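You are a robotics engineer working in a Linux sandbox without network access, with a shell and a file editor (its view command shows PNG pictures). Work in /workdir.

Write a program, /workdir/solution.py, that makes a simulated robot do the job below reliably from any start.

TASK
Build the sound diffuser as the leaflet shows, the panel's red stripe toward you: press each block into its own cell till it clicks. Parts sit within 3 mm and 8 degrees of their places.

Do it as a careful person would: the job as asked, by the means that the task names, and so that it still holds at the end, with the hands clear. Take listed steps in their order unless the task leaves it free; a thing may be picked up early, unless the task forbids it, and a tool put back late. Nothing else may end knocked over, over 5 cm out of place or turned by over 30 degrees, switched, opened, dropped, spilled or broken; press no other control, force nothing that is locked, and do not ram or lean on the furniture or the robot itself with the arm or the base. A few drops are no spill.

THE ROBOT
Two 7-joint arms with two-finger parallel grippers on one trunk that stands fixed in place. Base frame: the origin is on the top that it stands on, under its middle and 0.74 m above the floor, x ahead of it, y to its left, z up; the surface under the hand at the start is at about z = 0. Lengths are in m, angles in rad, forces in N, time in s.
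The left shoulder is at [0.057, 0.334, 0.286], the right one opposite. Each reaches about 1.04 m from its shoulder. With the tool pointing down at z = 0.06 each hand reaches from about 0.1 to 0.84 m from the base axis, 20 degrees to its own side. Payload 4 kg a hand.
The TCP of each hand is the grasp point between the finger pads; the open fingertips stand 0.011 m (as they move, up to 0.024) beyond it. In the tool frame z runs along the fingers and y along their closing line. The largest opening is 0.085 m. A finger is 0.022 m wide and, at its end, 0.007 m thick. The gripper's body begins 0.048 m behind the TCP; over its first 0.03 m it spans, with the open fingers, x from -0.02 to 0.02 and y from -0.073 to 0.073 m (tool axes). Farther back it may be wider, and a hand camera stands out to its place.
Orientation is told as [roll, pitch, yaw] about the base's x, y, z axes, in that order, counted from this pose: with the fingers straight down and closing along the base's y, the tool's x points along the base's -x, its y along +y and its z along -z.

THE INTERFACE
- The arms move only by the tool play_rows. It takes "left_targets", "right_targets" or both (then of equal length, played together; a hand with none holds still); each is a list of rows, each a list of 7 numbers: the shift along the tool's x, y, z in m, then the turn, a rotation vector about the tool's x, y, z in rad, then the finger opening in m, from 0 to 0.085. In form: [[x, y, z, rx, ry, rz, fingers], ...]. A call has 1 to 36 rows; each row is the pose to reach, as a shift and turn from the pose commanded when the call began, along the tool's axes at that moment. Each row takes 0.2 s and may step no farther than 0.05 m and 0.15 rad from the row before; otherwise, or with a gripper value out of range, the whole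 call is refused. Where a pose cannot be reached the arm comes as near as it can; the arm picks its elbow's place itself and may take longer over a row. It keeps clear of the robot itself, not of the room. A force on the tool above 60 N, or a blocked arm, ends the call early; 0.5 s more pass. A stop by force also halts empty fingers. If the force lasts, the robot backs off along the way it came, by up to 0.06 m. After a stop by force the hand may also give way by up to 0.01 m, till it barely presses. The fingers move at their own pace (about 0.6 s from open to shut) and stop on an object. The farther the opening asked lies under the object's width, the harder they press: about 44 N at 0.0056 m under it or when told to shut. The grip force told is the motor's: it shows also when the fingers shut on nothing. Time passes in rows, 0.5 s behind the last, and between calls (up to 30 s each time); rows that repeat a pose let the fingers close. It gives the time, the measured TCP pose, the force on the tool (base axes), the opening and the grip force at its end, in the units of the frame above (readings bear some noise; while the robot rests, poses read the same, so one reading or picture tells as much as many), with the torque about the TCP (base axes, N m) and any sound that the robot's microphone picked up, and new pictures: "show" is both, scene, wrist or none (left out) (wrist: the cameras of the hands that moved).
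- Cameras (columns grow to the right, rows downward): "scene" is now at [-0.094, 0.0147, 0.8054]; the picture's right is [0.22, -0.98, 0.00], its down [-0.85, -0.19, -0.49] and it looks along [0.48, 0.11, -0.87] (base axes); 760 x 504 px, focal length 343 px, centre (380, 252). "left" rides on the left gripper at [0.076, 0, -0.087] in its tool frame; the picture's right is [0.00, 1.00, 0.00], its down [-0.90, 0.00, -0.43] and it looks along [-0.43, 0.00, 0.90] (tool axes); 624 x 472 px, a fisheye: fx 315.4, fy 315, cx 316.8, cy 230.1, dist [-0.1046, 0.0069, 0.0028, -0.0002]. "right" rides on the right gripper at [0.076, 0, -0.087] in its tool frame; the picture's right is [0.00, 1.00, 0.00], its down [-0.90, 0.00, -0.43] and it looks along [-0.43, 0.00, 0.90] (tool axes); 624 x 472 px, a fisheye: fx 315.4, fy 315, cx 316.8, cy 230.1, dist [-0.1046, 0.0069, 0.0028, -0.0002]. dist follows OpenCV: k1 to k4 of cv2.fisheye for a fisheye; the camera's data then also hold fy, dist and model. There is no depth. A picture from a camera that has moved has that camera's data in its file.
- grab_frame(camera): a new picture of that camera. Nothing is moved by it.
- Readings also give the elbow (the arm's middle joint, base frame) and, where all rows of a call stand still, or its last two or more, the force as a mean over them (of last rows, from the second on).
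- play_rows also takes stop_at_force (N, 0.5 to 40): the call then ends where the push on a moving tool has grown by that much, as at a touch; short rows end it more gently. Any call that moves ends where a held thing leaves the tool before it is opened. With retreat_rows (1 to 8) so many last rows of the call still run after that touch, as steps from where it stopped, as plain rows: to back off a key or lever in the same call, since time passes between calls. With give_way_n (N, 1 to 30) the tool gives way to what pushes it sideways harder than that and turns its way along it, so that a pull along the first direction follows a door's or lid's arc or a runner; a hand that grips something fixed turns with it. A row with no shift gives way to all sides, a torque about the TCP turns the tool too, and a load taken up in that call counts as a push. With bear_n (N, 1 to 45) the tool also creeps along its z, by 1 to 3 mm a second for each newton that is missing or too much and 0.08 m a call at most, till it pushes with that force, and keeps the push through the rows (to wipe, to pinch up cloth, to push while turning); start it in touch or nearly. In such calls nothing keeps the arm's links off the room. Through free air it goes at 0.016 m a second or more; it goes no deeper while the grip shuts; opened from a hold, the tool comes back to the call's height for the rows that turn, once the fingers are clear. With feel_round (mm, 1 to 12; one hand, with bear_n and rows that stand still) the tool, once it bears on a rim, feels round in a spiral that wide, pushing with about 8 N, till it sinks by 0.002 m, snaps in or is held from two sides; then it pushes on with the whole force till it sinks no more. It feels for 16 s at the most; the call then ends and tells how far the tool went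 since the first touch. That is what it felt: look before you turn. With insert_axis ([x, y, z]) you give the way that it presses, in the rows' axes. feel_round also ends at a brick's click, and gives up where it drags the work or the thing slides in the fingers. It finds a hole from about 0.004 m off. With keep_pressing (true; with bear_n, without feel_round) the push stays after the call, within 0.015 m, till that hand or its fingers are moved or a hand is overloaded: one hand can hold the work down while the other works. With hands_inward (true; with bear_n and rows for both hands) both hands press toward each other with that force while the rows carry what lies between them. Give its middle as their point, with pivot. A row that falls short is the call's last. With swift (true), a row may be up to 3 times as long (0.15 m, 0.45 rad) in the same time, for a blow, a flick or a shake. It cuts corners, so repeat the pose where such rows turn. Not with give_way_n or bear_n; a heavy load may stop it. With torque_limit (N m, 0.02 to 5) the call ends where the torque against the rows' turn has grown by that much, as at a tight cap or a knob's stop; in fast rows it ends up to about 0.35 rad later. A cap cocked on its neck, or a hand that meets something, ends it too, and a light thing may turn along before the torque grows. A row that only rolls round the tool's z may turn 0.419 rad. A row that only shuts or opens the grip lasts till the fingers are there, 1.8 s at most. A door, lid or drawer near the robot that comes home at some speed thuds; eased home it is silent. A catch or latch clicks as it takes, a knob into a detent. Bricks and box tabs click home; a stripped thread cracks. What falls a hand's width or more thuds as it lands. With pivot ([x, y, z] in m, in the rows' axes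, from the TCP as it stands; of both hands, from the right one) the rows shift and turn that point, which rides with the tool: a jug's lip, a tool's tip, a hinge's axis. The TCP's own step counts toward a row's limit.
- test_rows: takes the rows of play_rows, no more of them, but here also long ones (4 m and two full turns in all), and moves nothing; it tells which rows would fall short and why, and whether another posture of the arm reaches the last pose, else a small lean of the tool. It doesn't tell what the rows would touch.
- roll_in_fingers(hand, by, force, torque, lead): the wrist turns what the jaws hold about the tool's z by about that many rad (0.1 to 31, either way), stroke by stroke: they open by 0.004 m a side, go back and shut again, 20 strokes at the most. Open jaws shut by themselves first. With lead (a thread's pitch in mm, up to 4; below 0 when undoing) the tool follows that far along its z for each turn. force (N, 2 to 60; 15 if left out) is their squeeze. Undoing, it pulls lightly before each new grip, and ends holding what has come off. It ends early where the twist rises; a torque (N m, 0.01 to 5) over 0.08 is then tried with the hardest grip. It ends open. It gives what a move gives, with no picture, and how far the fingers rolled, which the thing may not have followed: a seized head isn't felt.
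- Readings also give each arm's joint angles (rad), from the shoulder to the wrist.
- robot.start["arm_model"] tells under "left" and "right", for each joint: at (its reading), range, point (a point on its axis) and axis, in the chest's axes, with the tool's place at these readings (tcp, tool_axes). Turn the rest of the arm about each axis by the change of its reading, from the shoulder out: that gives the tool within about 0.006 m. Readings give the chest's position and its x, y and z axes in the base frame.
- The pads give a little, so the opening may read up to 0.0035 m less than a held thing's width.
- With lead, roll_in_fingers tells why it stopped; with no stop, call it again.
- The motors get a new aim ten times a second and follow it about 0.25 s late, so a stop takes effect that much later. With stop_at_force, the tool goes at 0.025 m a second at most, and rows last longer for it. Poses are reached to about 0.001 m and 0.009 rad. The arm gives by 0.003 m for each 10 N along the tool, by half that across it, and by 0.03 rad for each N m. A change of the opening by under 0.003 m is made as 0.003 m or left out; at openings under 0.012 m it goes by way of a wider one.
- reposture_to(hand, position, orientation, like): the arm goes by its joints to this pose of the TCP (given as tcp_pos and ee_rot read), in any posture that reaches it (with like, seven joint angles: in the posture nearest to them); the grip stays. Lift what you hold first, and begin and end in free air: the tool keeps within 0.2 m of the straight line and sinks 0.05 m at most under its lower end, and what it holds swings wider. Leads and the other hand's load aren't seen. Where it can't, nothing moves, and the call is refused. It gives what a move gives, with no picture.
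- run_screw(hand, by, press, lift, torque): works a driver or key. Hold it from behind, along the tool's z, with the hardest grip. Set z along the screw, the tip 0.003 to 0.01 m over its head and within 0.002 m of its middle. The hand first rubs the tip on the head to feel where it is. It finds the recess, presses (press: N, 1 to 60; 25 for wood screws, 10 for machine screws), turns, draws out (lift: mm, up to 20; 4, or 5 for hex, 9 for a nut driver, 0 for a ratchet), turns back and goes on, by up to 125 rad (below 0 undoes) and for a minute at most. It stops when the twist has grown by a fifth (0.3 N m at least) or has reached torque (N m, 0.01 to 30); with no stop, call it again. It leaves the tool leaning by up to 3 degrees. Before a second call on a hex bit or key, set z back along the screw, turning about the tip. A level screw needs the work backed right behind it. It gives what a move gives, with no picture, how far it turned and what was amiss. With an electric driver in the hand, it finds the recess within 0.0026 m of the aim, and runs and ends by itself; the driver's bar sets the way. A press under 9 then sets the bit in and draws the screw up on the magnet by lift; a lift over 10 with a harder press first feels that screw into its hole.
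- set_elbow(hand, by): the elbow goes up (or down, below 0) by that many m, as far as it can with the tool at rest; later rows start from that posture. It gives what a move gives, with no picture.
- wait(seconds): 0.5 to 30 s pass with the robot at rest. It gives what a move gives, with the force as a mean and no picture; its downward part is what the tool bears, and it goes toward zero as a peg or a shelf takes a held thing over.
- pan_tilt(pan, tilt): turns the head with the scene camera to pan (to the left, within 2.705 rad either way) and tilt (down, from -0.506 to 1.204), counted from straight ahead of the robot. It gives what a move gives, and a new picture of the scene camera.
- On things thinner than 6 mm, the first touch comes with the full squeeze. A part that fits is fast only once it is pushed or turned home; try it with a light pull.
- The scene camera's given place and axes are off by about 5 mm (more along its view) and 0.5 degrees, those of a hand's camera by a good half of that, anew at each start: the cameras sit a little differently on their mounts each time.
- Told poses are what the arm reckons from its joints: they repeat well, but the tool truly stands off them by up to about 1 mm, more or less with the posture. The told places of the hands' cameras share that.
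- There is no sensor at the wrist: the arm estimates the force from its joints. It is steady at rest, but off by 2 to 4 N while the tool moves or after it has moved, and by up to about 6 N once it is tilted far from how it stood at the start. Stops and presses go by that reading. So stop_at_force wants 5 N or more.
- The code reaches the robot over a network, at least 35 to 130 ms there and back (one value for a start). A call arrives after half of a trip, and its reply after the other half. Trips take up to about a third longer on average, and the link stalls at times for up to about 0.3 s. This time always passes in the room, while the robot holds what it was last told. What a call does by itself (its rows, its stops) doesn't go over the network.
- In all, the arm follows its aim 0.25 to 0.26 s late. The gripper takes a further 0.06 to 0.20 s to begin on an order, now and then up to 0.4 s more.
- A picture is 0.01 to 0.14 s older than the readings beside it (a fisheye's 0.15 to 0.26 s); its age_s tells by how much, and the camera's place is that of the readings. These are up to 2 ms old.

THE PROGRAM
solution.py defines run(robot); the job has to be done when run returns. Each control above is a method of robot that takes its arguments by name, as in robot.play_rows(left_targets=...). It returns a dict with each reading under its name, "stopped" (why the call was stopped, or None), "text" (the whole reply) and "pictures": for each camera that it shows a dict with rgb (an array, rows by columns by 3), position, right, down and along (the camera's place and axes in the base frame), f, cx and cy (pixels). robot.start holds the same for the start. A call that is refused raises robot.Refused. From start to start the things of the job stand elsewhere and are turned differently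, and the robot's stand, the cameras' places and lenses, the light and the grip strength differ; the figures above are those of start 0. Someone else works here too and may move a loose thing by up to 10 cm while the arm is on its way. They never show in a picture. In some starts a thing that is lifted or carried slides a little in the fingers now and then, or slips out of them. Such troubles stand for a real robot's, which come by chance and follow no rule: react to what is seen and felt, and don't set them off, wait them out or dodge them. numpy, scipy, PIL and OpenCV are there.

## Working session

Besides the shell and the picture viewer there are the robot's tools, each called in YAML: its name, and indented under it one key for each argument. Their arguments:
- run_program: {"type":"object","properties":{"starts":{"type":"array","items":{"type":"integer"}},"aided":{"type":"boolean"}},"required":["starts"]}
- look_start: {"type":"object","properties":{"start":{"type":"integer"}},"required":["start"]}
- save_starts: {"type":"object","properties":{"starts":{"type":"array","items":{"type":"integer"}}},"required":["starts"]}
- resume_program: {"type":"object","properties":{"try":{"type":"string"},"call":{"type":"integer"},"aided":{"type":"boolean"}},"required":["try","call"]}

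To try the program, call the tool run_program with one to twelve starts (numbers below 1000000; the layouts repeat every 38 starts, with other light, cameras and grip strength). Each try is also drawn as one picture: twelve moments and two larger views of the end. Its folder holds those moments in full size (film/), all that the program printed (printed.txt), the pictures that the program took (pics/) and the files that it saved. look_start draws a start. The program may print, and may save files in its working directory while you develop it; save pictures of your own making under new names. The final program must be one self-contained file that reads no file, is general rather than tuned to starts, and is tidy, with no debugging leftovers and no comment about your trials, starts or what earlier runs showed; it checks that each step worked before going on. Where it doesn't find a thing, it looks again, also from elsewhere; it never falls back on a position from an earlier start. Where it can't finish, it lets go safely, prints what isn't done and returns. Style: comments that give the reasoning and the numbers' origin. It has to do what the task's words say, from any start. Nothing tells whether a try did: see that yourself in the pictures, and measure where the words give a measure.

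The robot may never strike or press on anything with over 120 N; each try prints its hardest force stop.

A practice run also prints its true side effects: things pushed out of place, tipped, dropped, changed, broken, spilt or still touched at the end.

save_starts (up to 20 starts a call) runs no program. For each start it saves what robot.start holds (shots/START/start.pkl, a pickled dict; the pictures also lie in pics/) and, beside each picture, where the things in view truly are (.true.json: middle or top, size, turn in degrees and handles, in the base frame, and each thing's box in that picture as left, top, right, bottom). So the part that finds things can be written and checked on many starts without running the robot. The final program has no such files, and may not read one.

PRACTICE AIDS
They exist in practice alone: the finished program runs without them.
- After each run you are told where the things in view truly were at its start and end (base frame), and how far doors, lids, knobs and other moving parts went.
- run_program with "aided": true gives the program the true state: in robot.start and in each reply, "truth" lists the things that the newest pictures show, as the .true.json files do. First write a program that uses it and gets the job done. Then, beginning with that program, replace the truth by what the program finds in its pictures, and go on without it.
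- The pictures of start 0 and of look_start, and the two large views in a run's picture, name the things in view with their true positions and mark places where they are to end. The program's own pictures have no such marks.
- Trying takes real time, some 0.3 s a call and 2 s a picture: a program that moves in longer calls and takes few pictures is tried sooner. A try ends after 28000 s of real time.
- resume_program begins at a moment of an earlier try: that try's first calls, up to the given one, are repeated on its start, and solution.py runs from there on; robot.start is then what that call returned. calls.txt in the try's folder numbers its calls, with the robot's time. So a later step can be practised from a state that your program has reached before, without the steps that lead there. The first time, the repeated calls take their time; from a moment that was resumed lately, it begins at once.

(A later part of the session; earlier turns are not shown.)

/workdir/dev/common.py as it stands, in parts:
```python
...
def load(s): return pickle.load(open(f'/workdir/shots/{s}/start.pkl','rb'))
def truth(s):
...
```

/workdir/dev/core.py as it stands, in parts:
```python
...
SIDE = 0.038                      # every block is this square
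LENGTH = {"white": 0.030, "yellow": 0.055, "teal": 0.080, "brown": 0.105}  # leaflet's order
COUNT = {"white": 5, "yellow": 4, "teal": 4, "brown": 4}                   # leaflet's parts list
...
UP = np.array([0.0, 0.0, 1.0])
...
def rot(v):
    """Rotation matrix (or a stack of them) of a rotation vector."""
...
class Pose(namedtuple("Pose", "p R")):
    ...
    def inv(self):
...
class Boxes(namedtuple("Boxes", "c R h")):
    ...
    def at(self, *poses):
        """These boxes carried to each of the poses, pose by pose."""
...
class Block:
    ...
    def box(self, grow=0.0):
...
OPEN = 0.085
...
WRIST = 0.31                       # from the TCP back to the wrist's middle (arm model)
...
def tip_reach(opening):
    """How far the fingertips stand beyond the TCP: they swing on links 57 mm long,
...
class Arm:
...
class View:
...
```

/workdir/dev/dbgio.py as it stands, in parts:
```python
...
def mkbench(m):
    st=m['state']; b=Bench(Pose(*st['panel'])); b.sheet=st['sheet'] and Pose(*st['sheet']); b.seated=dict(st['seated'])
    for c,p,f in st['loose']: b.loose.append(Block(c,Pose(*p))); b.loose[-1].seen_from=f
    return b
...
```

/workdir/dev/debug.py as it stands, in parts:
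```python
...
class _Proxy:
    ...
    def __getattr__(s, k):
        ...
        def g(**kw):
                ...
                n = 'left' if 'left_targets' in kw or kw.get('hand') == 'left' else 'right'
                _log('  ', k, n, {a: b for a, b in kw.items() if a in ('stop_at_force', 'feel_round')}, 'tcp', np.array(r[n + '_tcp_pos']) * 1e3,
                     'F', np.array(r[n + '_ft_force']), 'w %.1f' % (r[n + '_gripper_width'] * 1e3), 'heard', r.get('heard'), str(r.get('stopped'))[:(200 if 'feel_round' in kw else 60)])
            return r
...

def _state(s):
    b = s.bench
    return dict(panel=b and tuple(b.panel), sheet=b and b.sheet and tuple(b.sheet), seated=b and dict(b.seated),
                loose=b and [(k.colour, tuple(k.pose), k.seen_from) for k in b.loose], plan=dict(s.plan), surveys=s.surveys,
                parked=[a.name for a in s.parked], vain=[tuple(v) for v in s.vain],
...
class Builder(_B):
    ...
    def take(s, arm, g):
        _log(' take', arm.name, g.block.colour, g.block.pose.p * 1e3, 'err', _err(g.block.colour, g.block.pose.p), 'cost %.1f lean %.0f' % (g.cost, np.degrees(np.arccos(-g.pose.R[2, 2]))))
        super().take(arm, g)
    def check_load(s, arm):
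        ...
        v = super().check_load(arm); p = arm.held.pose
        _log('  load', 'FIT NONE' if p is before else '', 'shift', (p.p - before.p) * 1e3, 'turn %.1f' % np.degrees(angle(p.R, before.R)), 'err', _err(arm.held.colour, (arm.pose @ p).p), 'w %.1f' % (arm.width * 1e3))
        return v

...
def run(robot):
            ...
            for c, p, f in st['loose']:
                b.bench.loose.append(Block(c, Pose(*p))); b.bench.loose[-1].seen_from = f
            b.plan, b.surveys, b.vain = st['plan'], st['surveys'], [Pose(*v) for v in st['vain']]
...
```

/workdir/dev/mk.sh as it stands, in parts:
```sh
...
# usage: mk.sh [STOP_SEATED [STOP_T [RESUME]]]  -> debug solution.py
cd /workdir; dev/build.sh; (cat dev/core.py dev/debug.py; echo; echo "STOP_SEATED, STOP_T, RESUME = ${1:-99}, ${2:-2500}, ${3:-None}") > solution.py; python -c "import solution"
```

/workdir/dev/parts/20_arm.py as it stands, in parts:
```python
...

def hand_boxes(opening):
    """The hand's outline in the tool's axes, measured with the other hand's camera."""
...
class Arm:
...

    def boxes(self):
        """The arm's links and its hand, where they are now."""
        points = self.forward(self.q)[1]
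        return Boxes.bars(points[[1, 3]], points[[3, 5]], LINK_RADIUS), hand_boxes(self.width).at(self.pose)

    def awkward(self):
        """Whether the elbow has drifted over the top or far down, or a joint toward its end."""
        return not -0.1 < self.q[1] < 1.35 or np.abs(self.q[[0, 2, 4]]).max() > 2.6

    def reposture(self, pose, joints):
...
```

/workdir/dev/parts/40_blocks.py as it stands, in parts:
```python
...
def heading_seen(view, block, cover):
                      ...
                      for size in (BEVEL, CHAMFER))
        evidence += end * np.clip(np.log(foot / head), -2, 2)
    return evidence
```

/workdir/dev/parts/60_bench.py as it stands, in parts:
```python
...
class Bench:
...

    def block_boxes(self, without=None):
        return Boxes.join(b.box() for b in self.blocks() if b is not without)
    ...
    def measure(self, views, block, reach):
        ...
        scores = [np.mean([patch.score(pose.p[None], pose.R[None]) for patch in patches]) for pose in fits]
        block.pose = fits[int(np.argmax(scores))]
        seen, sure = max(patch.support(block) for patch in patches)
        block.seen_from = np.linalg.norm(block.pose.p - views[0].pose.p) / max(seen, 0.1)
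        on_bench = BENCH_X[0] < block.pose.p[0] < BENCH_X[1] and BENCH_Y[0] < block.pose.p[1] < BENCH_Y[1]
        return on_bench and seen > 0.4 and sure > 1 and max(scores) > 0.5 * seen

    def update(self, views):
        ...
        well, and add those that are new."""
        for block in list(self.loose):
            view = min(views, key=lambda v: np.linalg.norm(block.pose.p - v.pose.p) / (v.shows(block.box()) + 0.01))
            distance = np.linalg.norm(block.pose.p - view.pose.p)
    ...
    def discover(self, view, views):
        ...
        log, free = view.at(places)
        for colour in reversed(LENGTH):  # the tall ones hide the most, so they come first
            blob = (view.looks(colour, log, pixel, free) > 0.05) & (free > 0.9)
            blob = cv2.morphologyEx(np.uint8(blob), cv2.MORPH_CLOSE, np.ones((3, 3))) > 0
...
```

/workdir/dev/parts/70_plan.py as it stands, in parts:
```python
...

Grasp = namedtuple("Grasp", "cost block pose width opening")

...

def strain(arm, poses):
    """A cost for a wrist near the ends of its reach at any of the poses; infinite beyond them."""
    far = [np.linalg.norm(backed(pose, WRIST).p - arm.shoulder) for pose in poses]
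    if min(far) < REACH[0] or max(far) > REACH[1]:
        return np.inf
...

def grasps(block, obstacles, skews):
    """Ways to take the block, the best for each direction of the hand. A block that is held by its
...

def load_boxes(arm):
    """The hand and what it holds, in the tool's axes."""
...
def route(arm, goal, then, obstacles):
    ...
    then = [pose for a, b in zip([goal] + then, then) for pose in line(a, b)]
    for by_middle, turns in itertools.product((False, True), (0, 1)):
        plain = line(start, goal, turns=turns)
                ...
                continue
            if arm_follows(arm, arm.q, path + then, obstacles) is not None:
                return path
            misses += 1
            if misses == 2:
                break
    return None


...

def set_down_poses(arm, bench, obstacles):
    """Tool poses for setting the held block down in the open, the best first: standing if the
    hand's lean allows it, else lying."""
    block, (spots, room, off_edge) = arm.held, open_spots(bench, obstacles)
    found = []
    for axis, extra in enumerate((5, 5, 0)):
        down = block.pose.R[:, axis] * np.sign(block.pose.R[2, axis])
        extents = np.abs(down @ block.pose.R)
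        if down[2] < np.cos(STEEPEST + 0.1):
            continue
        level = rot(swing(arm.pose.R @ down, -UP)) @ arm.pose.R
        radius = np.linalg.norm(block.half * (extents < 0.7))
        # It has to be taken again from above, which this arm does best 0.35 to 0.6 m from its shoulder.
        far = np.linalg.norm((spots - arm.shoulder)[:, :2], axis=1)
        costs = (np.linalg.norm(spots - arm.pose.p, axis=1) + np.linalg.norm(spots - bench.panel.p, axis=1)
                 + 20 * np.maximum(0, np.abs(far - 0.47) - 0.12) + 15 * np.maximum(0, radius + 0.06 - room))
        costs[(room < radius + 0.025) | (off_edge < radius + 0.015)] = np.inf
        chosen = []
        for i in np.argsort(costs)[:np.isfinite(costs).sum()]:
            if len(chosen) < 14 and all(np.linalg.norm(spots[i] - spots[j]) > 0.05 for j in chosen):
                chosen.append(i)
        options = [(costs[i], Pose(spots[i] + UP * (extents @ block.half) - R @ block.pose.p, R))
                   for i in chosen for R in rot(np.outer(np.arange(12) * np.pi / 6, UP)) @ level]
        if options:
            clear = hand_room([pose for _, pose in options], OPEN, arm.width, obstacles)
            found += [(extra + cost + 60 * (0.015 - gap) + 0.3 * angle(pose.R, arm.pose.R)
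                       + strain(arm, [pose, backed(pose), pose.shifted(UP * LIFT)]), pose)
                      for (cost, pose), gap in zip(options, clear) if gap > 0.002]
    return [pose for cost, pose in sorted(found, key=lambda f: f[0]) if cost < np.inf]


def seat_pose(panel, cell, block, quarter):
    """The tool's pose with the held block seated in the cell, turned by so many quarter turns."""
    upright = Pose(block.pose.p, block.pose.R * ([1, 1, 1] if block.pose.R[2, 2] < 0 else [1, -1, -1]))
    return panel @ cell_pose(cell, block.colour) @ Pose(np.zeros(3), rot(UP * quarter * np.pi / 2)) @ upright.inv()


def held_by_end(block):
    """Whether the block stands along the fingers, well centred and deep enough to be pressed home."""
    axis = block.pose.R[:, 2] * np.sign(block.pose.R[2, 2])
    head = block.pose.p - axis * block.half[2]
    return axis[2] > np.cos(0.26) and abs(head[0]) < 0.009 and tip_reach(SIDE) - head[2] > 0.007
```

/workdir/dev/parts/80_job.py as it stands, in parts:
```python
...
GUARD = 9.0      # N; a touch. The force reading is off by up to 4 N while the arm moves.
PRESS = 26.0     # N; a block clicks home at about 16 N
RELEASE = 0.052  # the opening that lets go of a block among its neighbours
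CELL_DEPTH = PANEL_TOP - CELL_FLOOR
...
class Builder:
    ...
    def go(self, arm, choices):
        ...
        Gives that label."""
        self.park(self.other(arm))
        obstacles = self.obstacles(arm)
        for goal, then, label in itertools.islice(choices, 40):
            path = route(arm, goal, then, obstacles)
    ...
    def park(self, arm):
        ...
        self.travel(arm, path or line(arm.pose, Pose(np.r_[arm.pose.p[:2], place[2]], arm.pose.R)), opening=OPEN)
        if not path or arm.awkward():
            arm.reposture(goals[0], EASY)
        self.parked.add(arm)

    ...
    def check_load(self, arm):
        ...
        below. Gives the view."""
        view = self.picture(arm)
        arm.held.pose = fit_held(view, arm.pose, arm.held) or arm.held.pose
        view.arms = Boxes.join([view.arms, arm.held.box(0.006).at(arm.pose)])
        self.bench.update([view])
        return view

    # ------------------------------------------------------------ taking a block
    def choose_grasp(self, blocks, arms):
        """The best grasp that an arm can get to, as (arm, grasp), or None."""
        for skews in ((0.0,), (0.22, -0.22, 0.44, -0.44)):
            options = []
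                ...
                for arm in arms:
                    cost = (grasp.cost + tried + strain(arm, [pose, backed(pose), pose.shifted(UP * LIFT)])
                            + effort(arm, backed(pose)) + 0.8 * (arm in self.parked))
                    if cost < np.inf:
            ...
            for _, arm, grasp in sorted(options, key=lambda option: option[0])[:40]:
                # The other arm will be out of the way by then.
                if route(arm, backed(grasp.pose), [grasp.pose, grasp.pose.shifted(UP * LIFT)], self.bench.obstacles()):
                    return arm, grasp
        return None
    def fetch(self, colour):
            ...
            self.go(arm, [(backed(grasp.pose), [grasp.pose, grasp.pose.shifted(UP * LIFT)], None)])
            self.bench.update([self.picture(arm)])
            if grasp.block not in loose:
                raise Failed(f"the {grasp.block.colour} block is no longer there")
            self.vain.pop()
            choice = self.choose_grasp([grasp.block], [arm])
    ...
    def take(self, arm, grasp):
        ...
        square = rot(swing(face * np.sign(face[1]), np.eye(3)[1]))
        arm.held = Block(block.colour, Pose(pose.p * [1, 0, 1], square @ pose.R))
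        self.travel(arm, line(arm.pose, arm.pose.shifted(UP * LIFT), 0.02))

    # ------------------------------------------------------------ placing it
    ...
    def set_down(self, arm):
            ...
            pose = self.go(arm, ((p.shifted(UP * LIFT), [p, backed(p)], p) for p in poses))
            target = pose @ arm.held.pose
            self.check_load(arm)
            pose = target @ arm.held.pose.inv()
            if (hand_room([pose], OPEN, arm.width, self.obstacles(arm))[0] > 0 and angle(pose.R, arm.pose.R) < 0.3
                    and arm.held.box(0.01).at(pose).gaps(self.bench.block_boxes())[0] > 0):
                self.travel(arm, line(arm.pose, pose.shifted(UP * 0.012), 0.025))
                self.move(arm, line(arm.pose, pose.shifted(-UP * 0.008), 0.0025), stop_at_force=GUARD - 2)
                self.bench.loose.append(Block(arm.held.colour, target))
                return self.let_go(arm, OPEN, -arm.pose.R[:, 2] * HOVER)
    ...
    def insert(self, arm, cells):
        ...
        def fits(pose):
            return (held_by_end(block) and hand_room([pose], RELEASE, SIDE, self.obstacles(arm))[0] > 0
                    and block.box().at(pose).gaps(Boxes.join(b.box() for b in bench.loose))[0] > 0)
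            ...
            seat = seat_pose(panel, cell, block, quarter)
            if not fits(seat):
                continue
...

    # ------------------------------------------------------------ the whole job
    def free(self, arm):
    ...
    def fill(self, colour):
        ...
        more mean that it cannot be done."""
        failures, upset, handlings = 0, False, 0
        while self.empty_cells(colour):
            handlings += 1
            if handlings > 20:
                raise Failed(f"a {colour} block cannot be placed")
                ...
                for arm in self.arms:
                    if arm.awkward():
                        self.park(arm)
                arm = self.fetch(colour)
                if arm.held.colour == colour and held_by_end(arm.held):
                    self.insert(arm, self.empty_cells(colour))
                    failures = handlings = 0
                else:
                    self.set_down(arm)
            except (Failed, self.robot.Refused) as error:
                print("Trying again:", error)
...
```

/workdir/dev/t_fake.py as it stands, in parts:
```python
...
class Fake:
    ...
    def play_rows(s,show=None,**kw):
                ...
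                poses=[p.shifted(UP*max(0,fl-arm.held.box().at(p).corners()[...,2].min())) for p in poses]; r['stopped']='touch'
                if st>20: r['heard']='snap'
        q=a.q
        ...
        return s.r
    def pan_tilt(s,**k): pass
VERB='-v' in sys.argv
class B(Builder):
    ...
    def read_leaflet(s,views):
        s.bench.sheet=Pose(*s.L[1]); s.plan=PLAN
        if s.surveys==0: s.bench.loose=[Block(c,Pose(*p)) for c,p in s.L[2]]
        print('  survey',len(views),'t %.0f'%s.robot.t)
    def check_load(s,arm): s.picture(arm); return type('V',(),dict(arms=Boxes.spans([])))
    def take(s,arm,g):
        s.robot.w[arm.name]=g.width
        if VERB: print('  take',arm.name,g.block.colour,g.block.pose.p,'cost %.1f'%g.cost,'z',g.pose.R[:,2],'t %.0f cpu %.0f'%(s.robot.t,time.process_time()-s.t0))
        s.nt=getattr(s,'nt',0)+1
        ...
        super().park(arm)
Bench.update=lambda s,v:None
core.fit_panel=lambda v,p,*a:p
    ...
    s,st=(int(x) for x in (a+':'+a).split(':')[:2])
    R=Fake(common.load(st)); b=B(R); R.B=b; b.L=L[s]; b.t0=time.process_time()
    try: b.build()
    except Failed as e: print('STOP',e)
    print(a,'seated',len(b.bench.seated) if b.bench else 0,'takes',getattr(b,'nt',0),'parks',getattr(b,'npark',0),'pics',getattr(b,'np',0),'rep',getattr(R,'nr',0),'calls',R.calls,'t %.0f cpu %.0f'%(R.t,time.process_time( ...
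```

```bash
cd /workdir/dev; python - <<'EOF'
from sub import sub
sub('parts/40_blocks.py','''        evidence += end * np.clip(np.log(foot / head), -2, 2)
''','''        odds = np.log(foot / head)
        evidence += end * np.clip(odds - np.clip(odds, -0.3, 0.3), -2, 2)  # shading alone gives up to 0.3
''')
sub('parts/60_bench.py','''        block.pose = fits[int(np.argmax(scores))]
        seen, sure = max(patch.support(block) for patch in patches)
''','''        before, block.pose = block.pose, fits[int(np.argmax(scores))]
        block.heading *= np.round(before.R[:, 2] @ block.pose.R[:, 2])  # forgotten if it has fallen over
        seen, block.sure = max(patch.support(block) for patch in patches)
''')
sub('parts/60_bench.py','seen > 0.4 and sure > 1 and','seen > 0.4 and block.sure > 1 and')
sub('parts/60_bench.py','''        for block in list(self.loose):
            view = min''','''        self.loose[:] = [block for block in self.loose if not self.complete(block.colour)]
        for block in list(self.loose):
            view = min''')
sub('parts/60_bench.py','''    def block_boxes(''','''    def complete(self, colour):
        return list(self.seated.values()).count(colour) == COUNT[colour]

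    def block_boxes(''')
sub('parts/60_bench.py','''        for colour in reversed(LENGTH):  # the tall ones hide the most, so they come first
''','''        for colour in (c for c in reversed(LENGTH) if not self.complete(c)):  # the tall ones hide the most
''')
s=open('parts/70_plan.py').read()
a=s.index('def grasps('); b=s.index('def load_boxes')
s=s[:a]+'''def handlings(block, pose, width):
    """How often the block, once taken at this pose, has yet to be set down before it can go into its
    cell, and a cost for how awkward that is. One held by its head goes straight in; one held aslant
    by its head is first stood up; one held otherwise is first laid down in the open; one held
    straight by its foot has to be taken again aslant before it can be laid down."""
    hand = hand_boxes(width).at(pose).corners() - block.pose.p
    facing = -pose.R[:, 2] @ block.pose.R  # how squarely each pair of faces looks toward the hand
    standing = abs(block.pose.R[2, 2]) > 0.7

    def awkward(axis):
        """The cost of setting it down on the far one of these faces; the hand must stay over that face."""
        over = (hand @ block.pose.R[:, axis] * np.sign(facing[axis])).min() + block.half[axis]
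        slant = np.arccos(min(1.0, abs(facing[axis])))
        return slant + 30 * max(0, 0.025 - over) if slant < STEEPEST and over > 0.005 else np.inf

    if not block.foot_toward(-pose.R[:, 2]):
        if abs(facing[2]) > 0.9999 and np.abs(pose.inv().apply(block.pose.p)[:2]).max() < 1e-4:
            return 0, 0.0
        if awkward(2) < np.inf:
            return 1, awkward(2)
    lying = min(awkward(0), awkward(1)) if standing else 0.0
    return (2, lying) if lying < np.inf else (3, 0.0)


def grasps(block, obstacles, skews=(0.0,)):
    """Ways to take the block, the best for each direction of the hand. skews: by how much the jaws
    may be rolled off the block's faces, for blocks at the edge of the reach."""
    found = []
    for axis, skew in itertools.product(range(3), skews):
        width, across = 2 * block.half[axis], block.pose.R[:, axis]
        if abs(across[2]) > 0.72 or width > 0.06:
            continue
        top, end = sorted((k for k in range(3) if k != axis), key=lambda k: -abs(block.pose.R[2, k]))
        up = block.pose.R[:, top] * np.sign(block.pose.R[2, top])
        along = np.cross(across, up)
        # The fingertips go 21 mm down its sides, which keeps them 4 mm over a seated block of
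        # the next lower colour; on a white one 14 mm, which keeps them 4 mm over the panel.
        depth = min(0.021, 2 * block.half[top] - 0.016)
        span = min(block.half[end] - 0.014, 0.03)
        options = []
        for lean, flip in itertools.product(np.radians(np.arange(-60, 61, 15)), (1, -1)):
            z = -up * np.cos(lean) - along * np.sin(lean)
            R = rot(along * skew) @ np.stack([np.cross(flip * across, z), flip * across, z], 1)
            for shift in np.linspace(-span, span, 3 + 2 * (span > 0.01)) if -R[2, 2] > np.cos(STEEPEST) else []:
                pads = block.pose.p + along * shift + up * (block.half[top] - depth + 0.011 * np.cos(lean))
                pose = Pose(pads + R[:, 2] * (0.011 - tip_reach(width)), R)
                count, cost = handlings(block, pose, width)
                cost += 3 * count + 0.5 * abs(lean) + 15 * abs(shift) + 5 * abs(skew)
                options.append(((lean, flip), Grasp(cost, count, block, pose, width, OPEN)))
        poses, best = [grasp.pose for _, grasp in options], {}
        for slack in (0.022, 0.012) if poses else ():
            opening = min(OPEN, width * np.cos(skew) + 2 * block.half[top] * abs(np.sin(skew)) + slack)
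            rooms = np.minimum(hand_room(poses, opening, width, obstacles), 0.012)
            owns = hand_boxes(opening).at(*poses).gaps(block.box()).reshape(len(poses), -1).min(1)
            for (way, grasp), room, own in zip(options, rooms, owns):
                cost = grasp.cost + 200 * (0.012 - room) + 60 * (0.022 - slack)
                if room > 0.002 and own > 0.003 and (way not in best or cost < best[way].cost):
                    best[way] = grasp._replace(cost=cost, opening=opening)
        found += best.values()
    return found


'''+s[b:]
s=s.replace('"cost block pose width opening"','"cost handlings block pose width opening"')
a=s.index('def set_down_poses('); b=s.index('def seat_pose')
s=s[:a]+'''def set_down_poses(arm, bench, obstacles):
    """Tool poses for setting the held block down in the open, the best first: on its foot if the
    hand's lean allows it, else lying, and so that it can be taken again in a better way."""
    block, (spots, room, off_edge) = arm.held, open_spots(bench, obstacles)
    found = []
    for axis, left in enumerate((1, 1, 2 if block.foot_toward(-UP) else 0)):  # the handlings left after it
        down = block.pose.R[:, axis] * np.sign(block.pose.R[2, axis])
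        if down[2] < np.cos(STEEPEST + 0.1):
            continue
        level = rot(swing(arm.pose.R @ down, -UP)) @ arm.pose.R
        radius = np.linalg.norm(np.delete(block.half, axis))
        # It has to be taken again from above, which this arm does best 0.35 to 0.6 m from its shoulder.
        far = np.linalg.norm((spots - arm.shoulder)[:, :2], axis=1)
        costs = (np.linalg.norm(spots - arm.pose.p, axis=1) + np.linalg.norm(spots - bench.panel.p, axis=1)
                 + 20 * np.maximum(0, np.abs(far - 0.47) - 0.12) + 15 * np.maximum(0, radius + 0.06 - room))
        costs[(room < radius + 0.025) | (off_edge < radius + 0.015)] = np.inf
        chosen = []
        for i in np.argsort(costs)[:np.isfinite(costs).sum()]:
            if len(chosen) < 14 and all(np.linalg.norm(spots[i] - spots[j]) > 0.05 for j in chosen):
                chosen.append(i)
        options = [(costs[i], Pose(spots[i] + UP * block.half[axis] - R @ block.pose.p, R))
                   for i in chosen for R in rot(np.outer(np.arange(12) * np.pi / 6, UP)) @ level]
        clear = hand_room([pose for _, pose in options], OPEN, arm.width, obstacles) if options else []
        found += [(5 * left + cost + 60 * (0.015 - gap) + 0.3 * angle(pose.R, arm.pose.R) + strain(arm, pose), pose, left)
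                  for (cost, pose), gap in zip(options, clear) if gap > 0.002 and strain(arm, pose) < np.inf]
    makeshifts = []
    for _, pose, left in sorted(found, key=lambda f: f[0])[:80]:
        again = grasps(Block(block.colour, pose @ block.pose, block.heading), bench.obstacles())
        if any(g.handlings <= left and g.cost + strain(arm, g.pose) < 3 * left + 2.5 for g in again):
            yield pose
        else:
            makeshifts.append(pose)
    yield from makeshifts


'''+s[b:]
s=s.replace('''def strain(arm, poses):
    """A cost for a wrist near the ends of its reach at any of the poses; infinite beyond them."""
    far = [np.linalg.norm(backed(pose, WRIST).p - arm.shoulder) for pose in poses]
''','''def strain(arm, pose):
    """A cost for a wrist near the ends of its reach at the pose, backed off from it or lifted;
    infinite beyond them."""
    far = [np.linalg.norm(backed(p, WRIST).p - arm.shoulder) for p in (pose, backed(pose), pose.shifted(UP * LIFT))]
''')
open('parts/70_plan.py','w').write(s)
J='parts/80_job.py'
sub(J,'strain(arm, [pose, backed(pose), pose.shifted(UP * LIFT)])\n                            + effort','strain(arm, pose) + 3 * max(0, 1.6 - grasp.block.sure)\n                            + effort')
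sub(J,'''        arm.held.pose = fit_held(view, arm.pose, arm.held) or arm.held.pose
''','''        arm.held.pose = fit_held(view, arm.pose, arm.held) or arm.held.pose
        arm.held.heading += heading_seen(view, Block(arm.held.colour, arm.pose @ arm.held.pose), Boxes.spans([]))
''')
sub(J,'''            self.bench.update([self.picture(arm)])
            if grasp.block not in loose:
                raise Failed(f"the {grasp.block.colour} block is no longer there")
''','''            view = self.picture(arm)
            self.bench.update([view])
            if grasp.block not in loose:
                raise Failed(f"the {grasp.block.colour} block is no longer there")
            grasp.block.heading += heading_seen(view, grasp.block, self.bench.block_boxes(grasp.block))
''')
sub(J,'''square @ pose.R))
        self.travel(arm, line(arm.pose, arm.pose.shifted(UP * LIFT), 0.02))
''','''square @ pose.R), block.heading)
        self.travel(arm, line(arm.pose, arm.pose.shifted(UP * LIFT), 0.02), hold=1)
        if grasp.handlings:
            self.check_load(arm)
''')
sub(J,'''angle(pose.R, arm.pose.R) < 0.3
''','''angle(pose.R, arm.pose.R) < 0.3
                    and arm.held.foot_toward(-UP) == upside_down
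''')
sub(J,'''            target = pose @ arm.held.pose
''','''            target, upside_down = pose @ arm.held.pose, arm.held.foot_toward(-UP)
''')
sub(J,'Block(arm.held.colour, target))','Block(arm.held.colour, target, arm.held.heading))')
sub('parts/70_plan.py','''def held_by_end(block):
    """Whether the block stands along the fingers, well centred and deep enough to be pressed home."""''','''def held_by_head(block):
    """Whether the block stands foot first along the fingers, well centred and gripped deeply enough."""''')
sub('parts/70_plan.py','''    return axis[2] > np.cos(0.26) and abs(head[0]) < 0.009 and tip_reach(SIDE) - head[2] > 0.007''','''    return (axis[2] > np.cos(0.26) and abs(head[0]) < 0.009 and tip_reach(SIDE) - head[2] > 0.007
            and not block.foot_toward(-UP))''')
s=open(J).read().replace('held_by_end','held_by_head')
a=s.index('            if not fits(seat):'); b=s.index('    # ------------------------------------------------------------ the whole job')
s=s[:a]+'''            if not held_by_head(block):
                return self.set_down(arm)
            if fits(seat) and self.lower_into(arm, seat, rise):
                placed = Block(block.colour, panel @ cell_pose(cell, block.colour))
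                top = Pose(placed.pose.p + UP * block.half[2] - seat.R[:, 2] * tip_reach(0.0), seat.R)
                (bench.seated.__setitem__(cell, block.colour) if arm.clicked else bench.loose.append(placed))
                self.let_go(arm, RELEASE, UP * (top.p[2] + CELL_DEPTH + 0.008 - arm.pose.p[2]))
                if not arm.clicked:
                    self.press_on_top(arm, top, placed)
                    bench.loose.remove(placed)
                    bench.seated[cell] = block.colour
                return self.travel(arm, line(arm.pose, top.shifted(UP * 0.04)))
            self.travel(arm, line(arm.pose, Pose(np.r_[arm.pose.p[:2], seat.p[2]] + rise, arm.pose.R), 0.02))
        raise Failed("the block did not go into its cell")

    def lower_into(self, arm, seat, rise):
        """Lower the held block into its cell and press it as hard as the grip bears. Tells whether
        it went in."""
        self.travel(arm, line(arm.pose, seat.shifted(rise)), hold=1)
        arm.clicked = False
        self.move(arm, line(arm.pose, seat.shifted(-UP * 0.003), 0.02), stop_at_force=GUARD)
        if 0.005 < arm.pose.p[2] - seat.p[2] < CELL_DEPTH + 0.005 and not arm.clicked:  # it stands on a wall
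            self.move(arm, [], hold=5, bear_n=GUARD + 3, feel_round=4, insert_axis=(-UP @ arm.pose.R).tolist())
        if arm.pose.p[2] - seat.p[2] < CELL_DEPTH - 0.004 and not arm.clicked:
            # The arm gives by 0.7 mm for each N.
            self.move(arm, line(arm.pose, arm.pose.shifted(-UP * 0.022), 0.002), stop_at_force=GRIP_BEARS)
        return arm.clicked or arm.pose.p[2] - seat.p[2] < 0.005

    def press_on_top(self, arm, top, block):
        """Press a block that stands in its cell with the shut fingertips till it clicks. top: the tool's
        pose with the fingertips on the seated block."""
        arm.play([], opening=0.0, hold=2)
        self.move(arm, line(arm.pose, top.shifted(UP * 0.005), 0.01), stop_at_force=GUARD)
        self.move(arm, line(arm.pose, top.shifted(-UP * 0.028), 0.002), stop_at_force=PRESS)
        if not arm.clicked:
            if abs(arm.pose.p[2] - top.p[2]) < 0.004:  # down on the cell's floor, yet no click
                block.heading = -6.0
            raise Failed("the block did not click" + (", so it is upside down" if block.heading else ""))

'''+s[b:]
s=s.replace('''                (bench.seated.__setitem__(cell, block.colour) if arm.clicked else bench.loose.append(placed))
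                self.let_go(arm, RELEASE, UP * (top.p[2] + CELL_DEPTH + 0.008 - arm.pose.p[2]))
                if not arm.clicked:
                    self.press_on_top(arm, top, placed)
                    bench.loose.remove(placed)
                    bench.seated[cell] = block.colour
                return self.travel(arm, line(arm.pose, top.shifted(UP * 0.04)))
''','''                try:
                    self.let_go(arm, RELEASE, UP * (top.p[2] + CELL_DEPTH + 0.008 - arm.pose.p[2]))
                    if not arm.clicked:
                        self.press_on_top(arm, top, placed)
                finally:
                    if arm.clicked:
                        bench.seated[cell] = block.colour
                    else:
                        bench.loose.append(placed)
                return self.travel(arm, line(arm.pose, top.shifted(UP * 0.04)))
''')
s=s.replace('''PRESS = 26.0     # N; a block clicks home at about 16 N
''','''GRIP_BEARS = 19.0  # N; a block clicks home at about 16 N and slides in a weak grip from about 22 N
PRESS = 32.0     # N; with the fingertips on its head
''')
s=s.replace('''                    self.insert(arm, self.empty_cells(colour))
                    failures = handlings = 0
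                else:
                    self.set_down(arm)
''','''                    self.insert(arm, cells)
                else:
                    self.set_down(arm)
                if self.empty_cells(colour) != cells:
                    failures = rounds = 0
''').replace('''        failures, upset, handlings = 0, False, 0
        while self.empty_cells(colour):
            handlings += 1
            if handlings > 20:''','''        failures, upset, rounds = 0, False, 0
        while cells := self.empty_cells(colour):
            rounds += 1
            if rounds > 24:''')
open(J,'w').write(s)
sub('t_fake.py',"held_by_end(arm.held)","abs(arm.held.pose.R[2,2])>.9")
sub('t_fake.py',"if st>20:","if st>18:")
sub('t_fake.py',"Block(c,Pose(*p)) for","Block(c,Pose(*p),1e-6*(np.sign(p[1][2,2]) if abs(p[1][2,2])>.7 else s.rng.choice([-1,1]))) for")
sub('t_fake.py',"s.picture(arm); return type('V',(),dict(arms=Boxes.spans([])))","s.picture(arm); arm.held.heading+=2*np.sign(arm.held.heading); return type('V',(),dict(arms=Boxes.spans([])))")
sub('t_fake.py',"b.t0=time.process_time()\n","b.t0=time.process_time(); b.rng=np.random.default_rng(st)\n")
sub('t_fake.py',"Bench.update=","core.heading_seen=lambda *a:0\nBench.update=")
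sub('t_fake.py',"'cost %.1f'%g.cost,","'h%d cost %.1f'%(g.handlings,g.cost),")
sub('debug.py',"'w %.1f' % (arm.width * 1e3))\n        return v","'w %.1f' % (arm.width * 1e3), 'head %.1f' % (-arm.held.heading * np.sign(p.R[2, 2])), _tilt(arm.held.colour, (arm.pose @ p).p))\n        return v")
sub('debug.py',"def _state(s):","""def _tilt(colour, p):
    T = [t for t in _D['truth'] if colour in t['name'] and np.linalg.norm(p - t['centre']) < 0.015]
    return 'tilt %d' % T[0]['tilt'] if T else ''


def _state(s):""")
sub('debug.py',"'cost %.1f lean %.0f' % (g.cost,","'h%d cost %.1f sure %.1f head %.1f lean %.0f' % (g.handlings, g.cost, g.block.sure, -g.block.heading * np.sign(g.block.pose.R[:, 2] @ g.pose.R[:, 2]),")
sub('debug.py',"(k.colour, tuple(k.pose), k.seen_from)","(k.colour, tuple(k.pose), (k.seen_from, k.heading, k.sure))")
sub('debug.py',"b.bench.loose[-1].seen_from = f","k = b.bench.loose[-1]; k.seen_from, k.heading, k.sure = f")
sub('debug.py',"'w %.1f' % (r[n + '_gripper_width'] * 1e3), 'heard', r.get('heard'), str(r.get('stopped'))[:(200 if 'feel_round' in kw else 60)])","'w %.1f g %.0f' % (r[n + '_gripper_width'] * 1e3, r[n + '_grip_force']), r.get('heard') or '', str(r.get('stopped')).split('): ')[-1].replace('the force on the tool changed', 'touch')[:60])")
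sub('debug.py',"_log('  ', k, n, {a: b for a, b in kw.items() if a in ('stop_at_force', 'feel_round')}, 'tcp',","_log('  ', k.replace('play_rows', ''), n[0], 'feel' if 'feel_round' in kw else kw.get('stop_at_force', ''),")
sub('dbgio.py',"b.loose[-1].seen_from=f","k=b.loose[-1]; k.seen_from,k.heading,k.sure=f if isinstance(f,tuple) else (f,0,2)")
EOF
./build.sh; timeout 570 python t_fake.py 3 6 7 10 30 31 2>&1 | uniq -c | cut -c5-130 | grep -v "survey\|View left" | head -50
```

```text
  1 Trying again: no way for the left arm
  1 3 seated 17 takes 34 parks 11 pics 99 rep 1 calls 403 t 878 cpu 12
  1 6 seated 17 takes 41 parks 10 pics 119 rep 0 calls 478 t 1043 cpu 17
  3 Trying again: no brown block is in sight and in reach
  3 Trying again: no brown block is in sight and in reach
  3 Trying again: no brown block is in sight and in reach
  3 Trying again: no brown block is in sight and in reach
  3 Trying again: no brown block is in sight and in reach
  3 Trying again: no brown block is in sight and in reach
  3 Trying again: no brown block is in sight and in reach
  3 Trying again: no brown block is in sight and in reach
  1 STOP a brown block cannot be placed
  1 7 seated 16 takes 34 parks 26 pics 146 rep 6 calls 465 t 1145 cpu 24
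  1 Trying again: no way for the left arm
  1 10 seated 17 takes 35 parks 11 pics 102 rep 1 calls 420 t 948 cpu 12
  3 Trying again: no way for the right arm
  3 Trying again: no way for the right arm
  1 30 seated 17 takes 42 parks 16 pics 136 rep 1 calls 509 t 1166 cpu 14
  1 Trying again: no way for the right arm
  3 Trying again: no way for the left arm
  1 31 seated 17 takes 41 parks 13 pics 122 rep 1 calls 478 t 1040 cpu 12
```

```bash
cd /workdir/dev; cat > t_dbg.py <<'EOF'
from t_fake import *
import traceback
class B2(B):
    def go(s,arm,choices):
        ch=list(itertools.islice(choices,40))
        try: return super().go(arm,iter(ch))
        except Failed:
            print('NOWAY',traceback.extract_stack()[-2].name,arm.name,'held',arm.held and arm.held.colour,'n',len(ch),'q',arm.q,'at',arm.pose.p,'goal',ch and ch[0][0].p,ch and ch[0][0].R[:,2])
            if ch:
                o=s.obstacles(arm); print('    room',load_boxes(arm).at(arm.pose).gaps(o).min(),load_boxes(arm).at(ch[0][0]).gaps(o).min(),'w/o other',bool(route(arm,*ch[0][:2],s.bench.obstacles())))
            raise
    def recover(s,f):
        if f==3 and not any(a.held for a in s.arms): print([(b.colour,b.pose.p,b.pose.R[:,2]) for b in s.bench.loose][:2]); raise KeyError
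        super().recover(f)
for s in map(int,sys.argv[1:]):
    R=Fake(common.load(s)); b=B2(R); R.B=b; b.L=L[s]; b.t0=0; b.rng=np.random.default_rng(s)
    try: b.build()
    except KeyError: pass
EOF
python t_dbg.py 3 7 10 30 31 | grep -v "survey\|Trying" | cut -c1-220
```

```text
NOWAY insert left held yellow n 8 q [ 2.631 -0.638  2.202  1.937  0.655  0.907 -0.843] at [0.46  0.26  0.127] goal [ 0.378 -0.029  0.154] [-0. -0. -1.]
    room 0.03 0.01500000000000001 w/o other False
[('brown', array([ 0.782, -0.089,  0.026]), array([0.009, 1.   , 0.022]))]
NOWAY insert left held teal n 16 q [ 2.692 -0.739  2.146  1.693  0.686  1.1   -0.761] at [0.52  0.24  0.152] goal [0.505 0.053 0.179] [-0.  0. -1.]
    room 0.03 0.03 w/o other False
NOWAY fetch right held None n 1 q [-0.754  0.019 -0.174  1.799  0.003  1.324  2.121] at [ 0.32 -0.5   0.32] goal [0.121 0.112 0.131] [ 0.079 -0.494 -0.866]
    room 0.03 -0.02987557969705247 w/o other True
NOWAY fetch right held None n 1 q [-0.754  0.019 -0.174  1.799  0.003  1.324  2.121] at [ 0.32 -0.5   0.32] goal [0.121 0.112 0.131] [ 0.079 -0.494 -0.866]
    room 0.03 -0.02987557969705247 w/o other True
NOWAY fetch right held None n 1 q [-0.754  0.019 -0.174  1.799  0.003  1.324  2.121] at [ 0.32 -0.5   0.32] goal [0.121 0.112 0.131] [ 0.079 -0.494 -0.866]
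    room 0.03 -0.02987557969705247 w/o other True
[('brown', array([ 0.109, -0.164,  0.025]), array([-0.683,  0.726,  0.087])), ('brown', array([ 0.246, -0.088,  0.028]), array([-0.859,  0.513,  0.   ]))]
NOWAY fetch right held None n 1 q [ 0.254 -0.011  0.841  1.827  0.009  1.322  2.127] at [ 0.32 -0.5   0.32] goal [0.056 0.21  0.139] [ 0.  0. -1.]
    room 0.03 0.0035777532971274437 w/o other True
NOWAY insert left held yellow n 4 q [ 2.485 -0.551  2.187  2.08   0.62   0.824 -1.155] at [0.42  0.3   0.127] goal [ 0.377 -0.03   0.154] [-0.  0. -1.]
    room 0.03 0.014999999999999996 w/o other False
NOWAY fetch left held None n 1 q [ 0.877  0.458  0.456  2.271 -1.816 -0.112 -1.944] at [0.485 0.192 0.115] goal [ 0.224 -0.149  0.132] [ 0.358  0.349 -0.866]
    room 0.03 0.004586123826746773 w/o other True
NOWAY fetch left held None n 1 q [ 0.336  0.674 -0.942  1.678 -2.543 -1.106  1.696] at [ 0.335 -0.029  0.171] goal [ 0.196 -0.176  0.132] [ 0.358  0.349 -0.866]
    room 0.03 -0.03394207159953986 w/o other True
```

```bash
cd /workdir/dev; python - <<'EOF'
from sub import sub
P='parts/70_plan.py'; J='parts/80_job.py'; A='parts/20_arm.py'
s=open(P).read()
a=s.index('def grasps('); b=s.index('def load_boxes')
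s=s[:a]+'''def grasps(block, obstacles, skews=((0.0, 0.0),)):
    """Ways to take the block, the best for each direction of the hand. skews: by how much the jaws
    are rolled and yawed off the block's faces; the pads turn it square as they shut."""
    found = []
    for axis, (roll, yaw) in itertools.product(range(3), skews):
        width, across = 2 * block.half[axis], block.pose.R[:, axis]
        if abs(across[2]) > 0.72 or width > 0.06:
            continue
        top, end = sorted((k for k in range(3) if k != axis), key=lambda k: -abs(block.pose.R[2, k]))
        up = block.pose.R[:, top] * np.sign(block.pose.R[2, top])
        along = np.cross(across, up)
        skew = rot(along * roll + up * yaw)
        # The fingertips go 21 mm down its sides, which keeps them 4 mm over a seated block of
        # the next lower colour; on a white one 14 mm, which keeps them 4 mm over the panel.
        depth = min(0.021, 2 * block.half[top] - 0.016)
        span = min(block.half[end] - 0.014, 0.03)
        options = []
        for lean, flip in itertools.product(np.radians(np.arange(-60, 61, 15)), (1, -1)):
            z = -up * np.cos(lean) - along * np.sin(lean)
            R = np.stack([np.cross(flip * across, z), flip * across, z], 1)
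            if -(skew @ z)[2] < np.cos(STEEPEST):
                continue
            for shift in np.linspace(-span, span, 3 + 2 * (span > 0.01)):
                pads = block.pose.p + along * shift + up * (block.half[top] - depth + 0.011 * np.cos(lean))
                square, pose = (backed(Pose(pads, axes), pad_reach(width)) for axes in (R, skew @ R))
                count, cost = handlings(block, square, width)
                cost += 3 * count + 0.5 * abs(lean) + 15 * abs(shift) + 5 * abs(roll) + 3 * abs(yaw)
                options.append(((lean, flip), Grasp(cost, count, block, pose, width, OPEN)))
        poses, best = [grasp.pose for _, grasp in options], {}
        for slack in (0.012, 0.022, 0.034, 0.047)[:4 if roll or yaw else 2] if poses else ():
            opening = min(OPEN, width + slack)
            rooms = hand_room(poses, opening, width, obstacles)
            owns = hand_boxes(opening).at(*poses).gaps(block.box()).reshape(len(poses), -1).min(1)
            for (way, grasp), room, own in zip(options, rooms, owns):
                cost = grasp.cost + 200 * max(0, 0.012 - room) + 120 * max(0, 0.011 - own)
                if room > 0.002 and own > 0.003 and (way not in best or cost < best[way].cost):
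                    best[way] = grasp._replace(cost=cost, opening=opening)
        found += best.values()
    return found


'''+s[b:]
s=s.replace('''Grasp = namedtuple''','''# Skewed grasps, for blocks that are hemmed in or lie crosswise at the end of the reach.
SKEWS = [(roll, yaw) for roll in (0.0, 0.22, -0.22, 0.44, -0.44) for yaw in (0.0, 0.3, -0.3, 0.55, -0.55)][1:]

Grasp = namedtuple''')
s=s.replace('''    for by_middle, turns in itertools.product((False, True), (0, 1)):''','''    makeshift = None
    for by_middle, turns in itertools.product((False, True), (0, 1)):''')
s=s.replace('''            if arm_follows(arm, arm.q, path + then, obstacles) is not None:
                return path
            misses += 1
            if misses == 2:
                break
    return None
''','''            q = arm_follows(arm, arm.q, path + then, obstacles)
            if q is not None and not arm.awkward(q):
                return path
            makeshift = makeshift or (path if q is not None else None)
            misses += 1
            if misses == 2:
                break
    return makeshift
''')
open(P,'w').write(s)
sub(A,'''def hand_boxes(''','''def pad_reach(opening):
    """From the TCP to where the pads grip: half a pad's width short of the fingertips."""
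    return tip_reach(opening) - 0.011


def hand_boxes(''')
sub(A,'''    def boxes(self):
        """The arm's links and its hand, where they are now."""
        points = self.forward(self.q)[1]
        return Boxes.bars(points[[1, 3]], points[[3, 5]], LINK_RADIUS), hand_boxes(self.width).at(self.pose)
''','''    def boxes(self, q=None):
        """The arm's links and its hand, where they are now or at these joint angles."""
        pose, points, _ = self.forward(self.q if q is None else q)
        return Boxes.bars(points[[1, 3]], points[[3, 5]], LINK_RADIUS), hand_boxes(self.width).at(pose)
''')
sub(A,'''    def awkward(self):
        """Whether the elbow has drifted over the top or far down, or a joint toward its end."""
        return not -0.1 < self.q[1] < 1.35 or np.abs(self.q[[0, 2, 4]]).max() > 2.6
''','''    def elbow(self, q):
        """How far the elbow is swung outward from the top of its circle (rad), and by how much it
        would sink between the top and the circle's side."""
        shoulder, elbow, wrist = self.forward(q)[1][[1, 3, 5]]
        axis = unit(wrist - shoulder)
        top = UP - axis * axis[2]
        up, out = (elbow - shoulder) @ unit(top), (elbow - shoulder) @ unit(np.cross(top, axis)) * self.side
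        return np.arctan2(out, up), np.hypot(out, up) * np.linalg.norm(top)

    def awkward(self, q):
        """Whether the elbow has drifted over the top, or a joint has turned over or toward its end."""
        return self.elbow(q)[0] < 0.05 or min(q[1], q[5]) < 0 or np.abs(q[[0, 2, 4]]).max() > 2.7

    def ease(self):
        """Swing the elbow back to 0.8 rad if it has drifted far from there; the tool stays at rest."""
        swung, drop = self.elbow(self.q)
        if 0.05 < swung < 0.5 or swung > 1.25:
            self.read(self.robot.set_elbow(hand=self.name, by=float(drop * (np.cos(0.8) - np.cos(swung)))))
''')
sub(J,'''        self.park(self.other(arm))
        obstacles''','''        self.park(self.other(arm))
        arm.ease()
        obstacles''')
sub(J,'''        if not path or arm.awkward():
            arm.reposture(goals[0], EASY)
''','''        if not path or arm.awkward(arm.q):
            arm.reposture(goals[0], EASY)
        arm.ease()
''')
sub(J,'if arm.awkward():','if arm.awkward(arm.q):')
sub(J,'for skews in ((0.0,), (0.22, -0.22, 0.44, -0.44)):','for skews in ([(0.0, 0.0)], SKEWS):')
sub(J,'''                # The other arm will be out of the way by then.
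                if route(arm, backed(grasp.pose), [grasp.pose, grasp.pose.shifted(UP * LIFT)], self.bench.obstacles()):
''','''                other = self.other(arm)  # it will be parked by then
                obstacles = Boxes.join([self.bench.obstacles(), *other.boxes(None if other in self.parked else EASY)])
                if route(arm, backed(grasp.pose), [grasp.pose, grasp.pose.shifted(UP * LIFT)], obstacles):
''')
sub(J,'''        arm.held = Block(block.colour, Pose(pose.p * [1, 0, 1], square @ pose.R), block.heading)
''','''        pads = UP * pad_reach(grasp.width)
        arm.held = Block(block.colour, Pose((square @ (pose.p - pads) + pads) * [1, 0, 1], square @ pose.R), block.heading)
''')
sub('t_fake.py','''    def pan_tilt''','''    def set_elbow(s,hand,by):
        a=s.k[hand]; z=a.forward(a.q)[1][3][2]+by
        def f(q):
            p,pts,_=a.forward(q); return np.r_[p.p-a.pose.p,rotvec(p.R@a.pose.R.T),pts[3][2]-z]
        a.q=least_squares(f,a.q).x; s.t+=2; s.ne=getattr(s,'ne',0)+1; s.r[hand+'_joint angles']=a.q
        return s.r
    def pan_tilt''')
sub('t_fake.py',"'rep',getattr(R,'nr',0)","'rep',getattr(R,'nr',0),'elb',getattr(R,'ne',0)")
sub('t_fake.py',"PLAN={","import os\nif os.path.exists('layouts38.pkl'): L={**pickle.load(open('layouts38.pkl','rb')),**L}\nPLAN={")
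sub('t_fake.py',"        print('  survey',len(views),'t %.0f'%s.robot.t)\n","")
EOF
./build.sh; cat > mklay38.py <<'EOF'
from dbgio import *
import common
L={}
for s in range(38):
    st=common.load(s); R=type('R',(),dict(start=st)); arms={n:Arm(R,n) for n in('left','right')}
    cover=Boxes.join([b for a in arms.values() for b in a.boxes()])
    V=[View(st['pictures']['scene'],None,cover)]+[View(st['pictures'][n],arms[n]) for n in arms]
    B=Bench(flat_pose(.42,-.01,0)); rng=np.random.default_rng(s)
    B.sheet=find_leaflet(V,B.panel)
    sh=B.sheet if B.sheet and abs(B.sheet.p[1]+.22)<.04 else Pose(np.array([.6,-.22,.06]),sheet_axes(np.array([[0,0,0,0,.48]]))[0])
    B.sheet=sh
    T=[t for t in common.truth(s) if 'block' in t['name']]
    B.loose=[Block(t['name'].split()[0],Pose(np.array(t['centre']),np.eye(3) if t['tilt']<45 else LYING)) for t in T]
    for b,t in zip(B.loose,T):
        if t['tilt']==0: b.pose=Pose(b.pose.p,rot(UP*np.radians(t['yaw']))); continue
    for _ in range(2):
      for b,t in zip(B.loose,T):
        if t['tilt']==0: continue
        B.measure(V,b,.004); b.pose=Pose(np.array(t['centre']),b.pose.R)
        if (abs(b.pose.R[2,2])>.7)!=(t['tilt']<45): b.pose=Pose(b.pose.p,rot(UP*rng.uniform(0,6))@(np.eye(3) if t['tilt']<45 else LYING))
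    L[s]=(tuple(B.panel),tuple(sh),[(b.colour,tuple(b.pose)) for b in B.loose])
    print(s,len(T),sorted({t['tilt'] for t in T if t['tilt']>100}),end='; ',flush=True)
pickle.dump(L,open('layouts38.pkl','wb'))
EOF
(timeout 570 python mklay38.py > mklay.log 2>&1 &) ; timeout 570 python t_fake.py 3 6 7 10 30 31 2>&1 | uniq -c | cut -c5-130 | head -50; cat mklay.log
```

```text
  2 Trying again: no way for the left arm
  1    !! falls short left [0.47  0.142 0.097]
  1 3 seated 17 takes 34 parks 9 pics 100 rep 4 elb 23 calls 408 t 961 cpu 13
  1 6 seated 17 takes 35 parks 6 pics 101 rep 3 elb 31 calls 415 t 1015 cpu 14
  1 Trying again: no way for the left arm
  1 7 seated 17 takes 36 parks 10 pics 105 rep 6 elb 27 calls 425 t 1029 cpu 25
  1 10 seated 17 takes 35 parks 5 pics 101 rep 3 elb 29 calls 407 t 962 cpu 15
  1 30 seated 17 takes 43 parks 9 pics 125 rep 3 elb 33 calls 497 t 1182 cpu 20
  1 Trying again: no way for the left arm
  1 31 seated 17 takes 39 parks 10 pics 114 rep 3 elb 28 calls 459 t 1088 cpu 18
0 16 []; 1 16 [102]; 2 16 []; 3 16 []; 4 16 []; 5 16 []; 6 16 []; 7 16 []; 8 16 []; 9 16 []; 10 16 [101]; 11 16 []; 12 16 []; 13 16 []; 14 16 []; 15 16 []; 16 16 []; 
```

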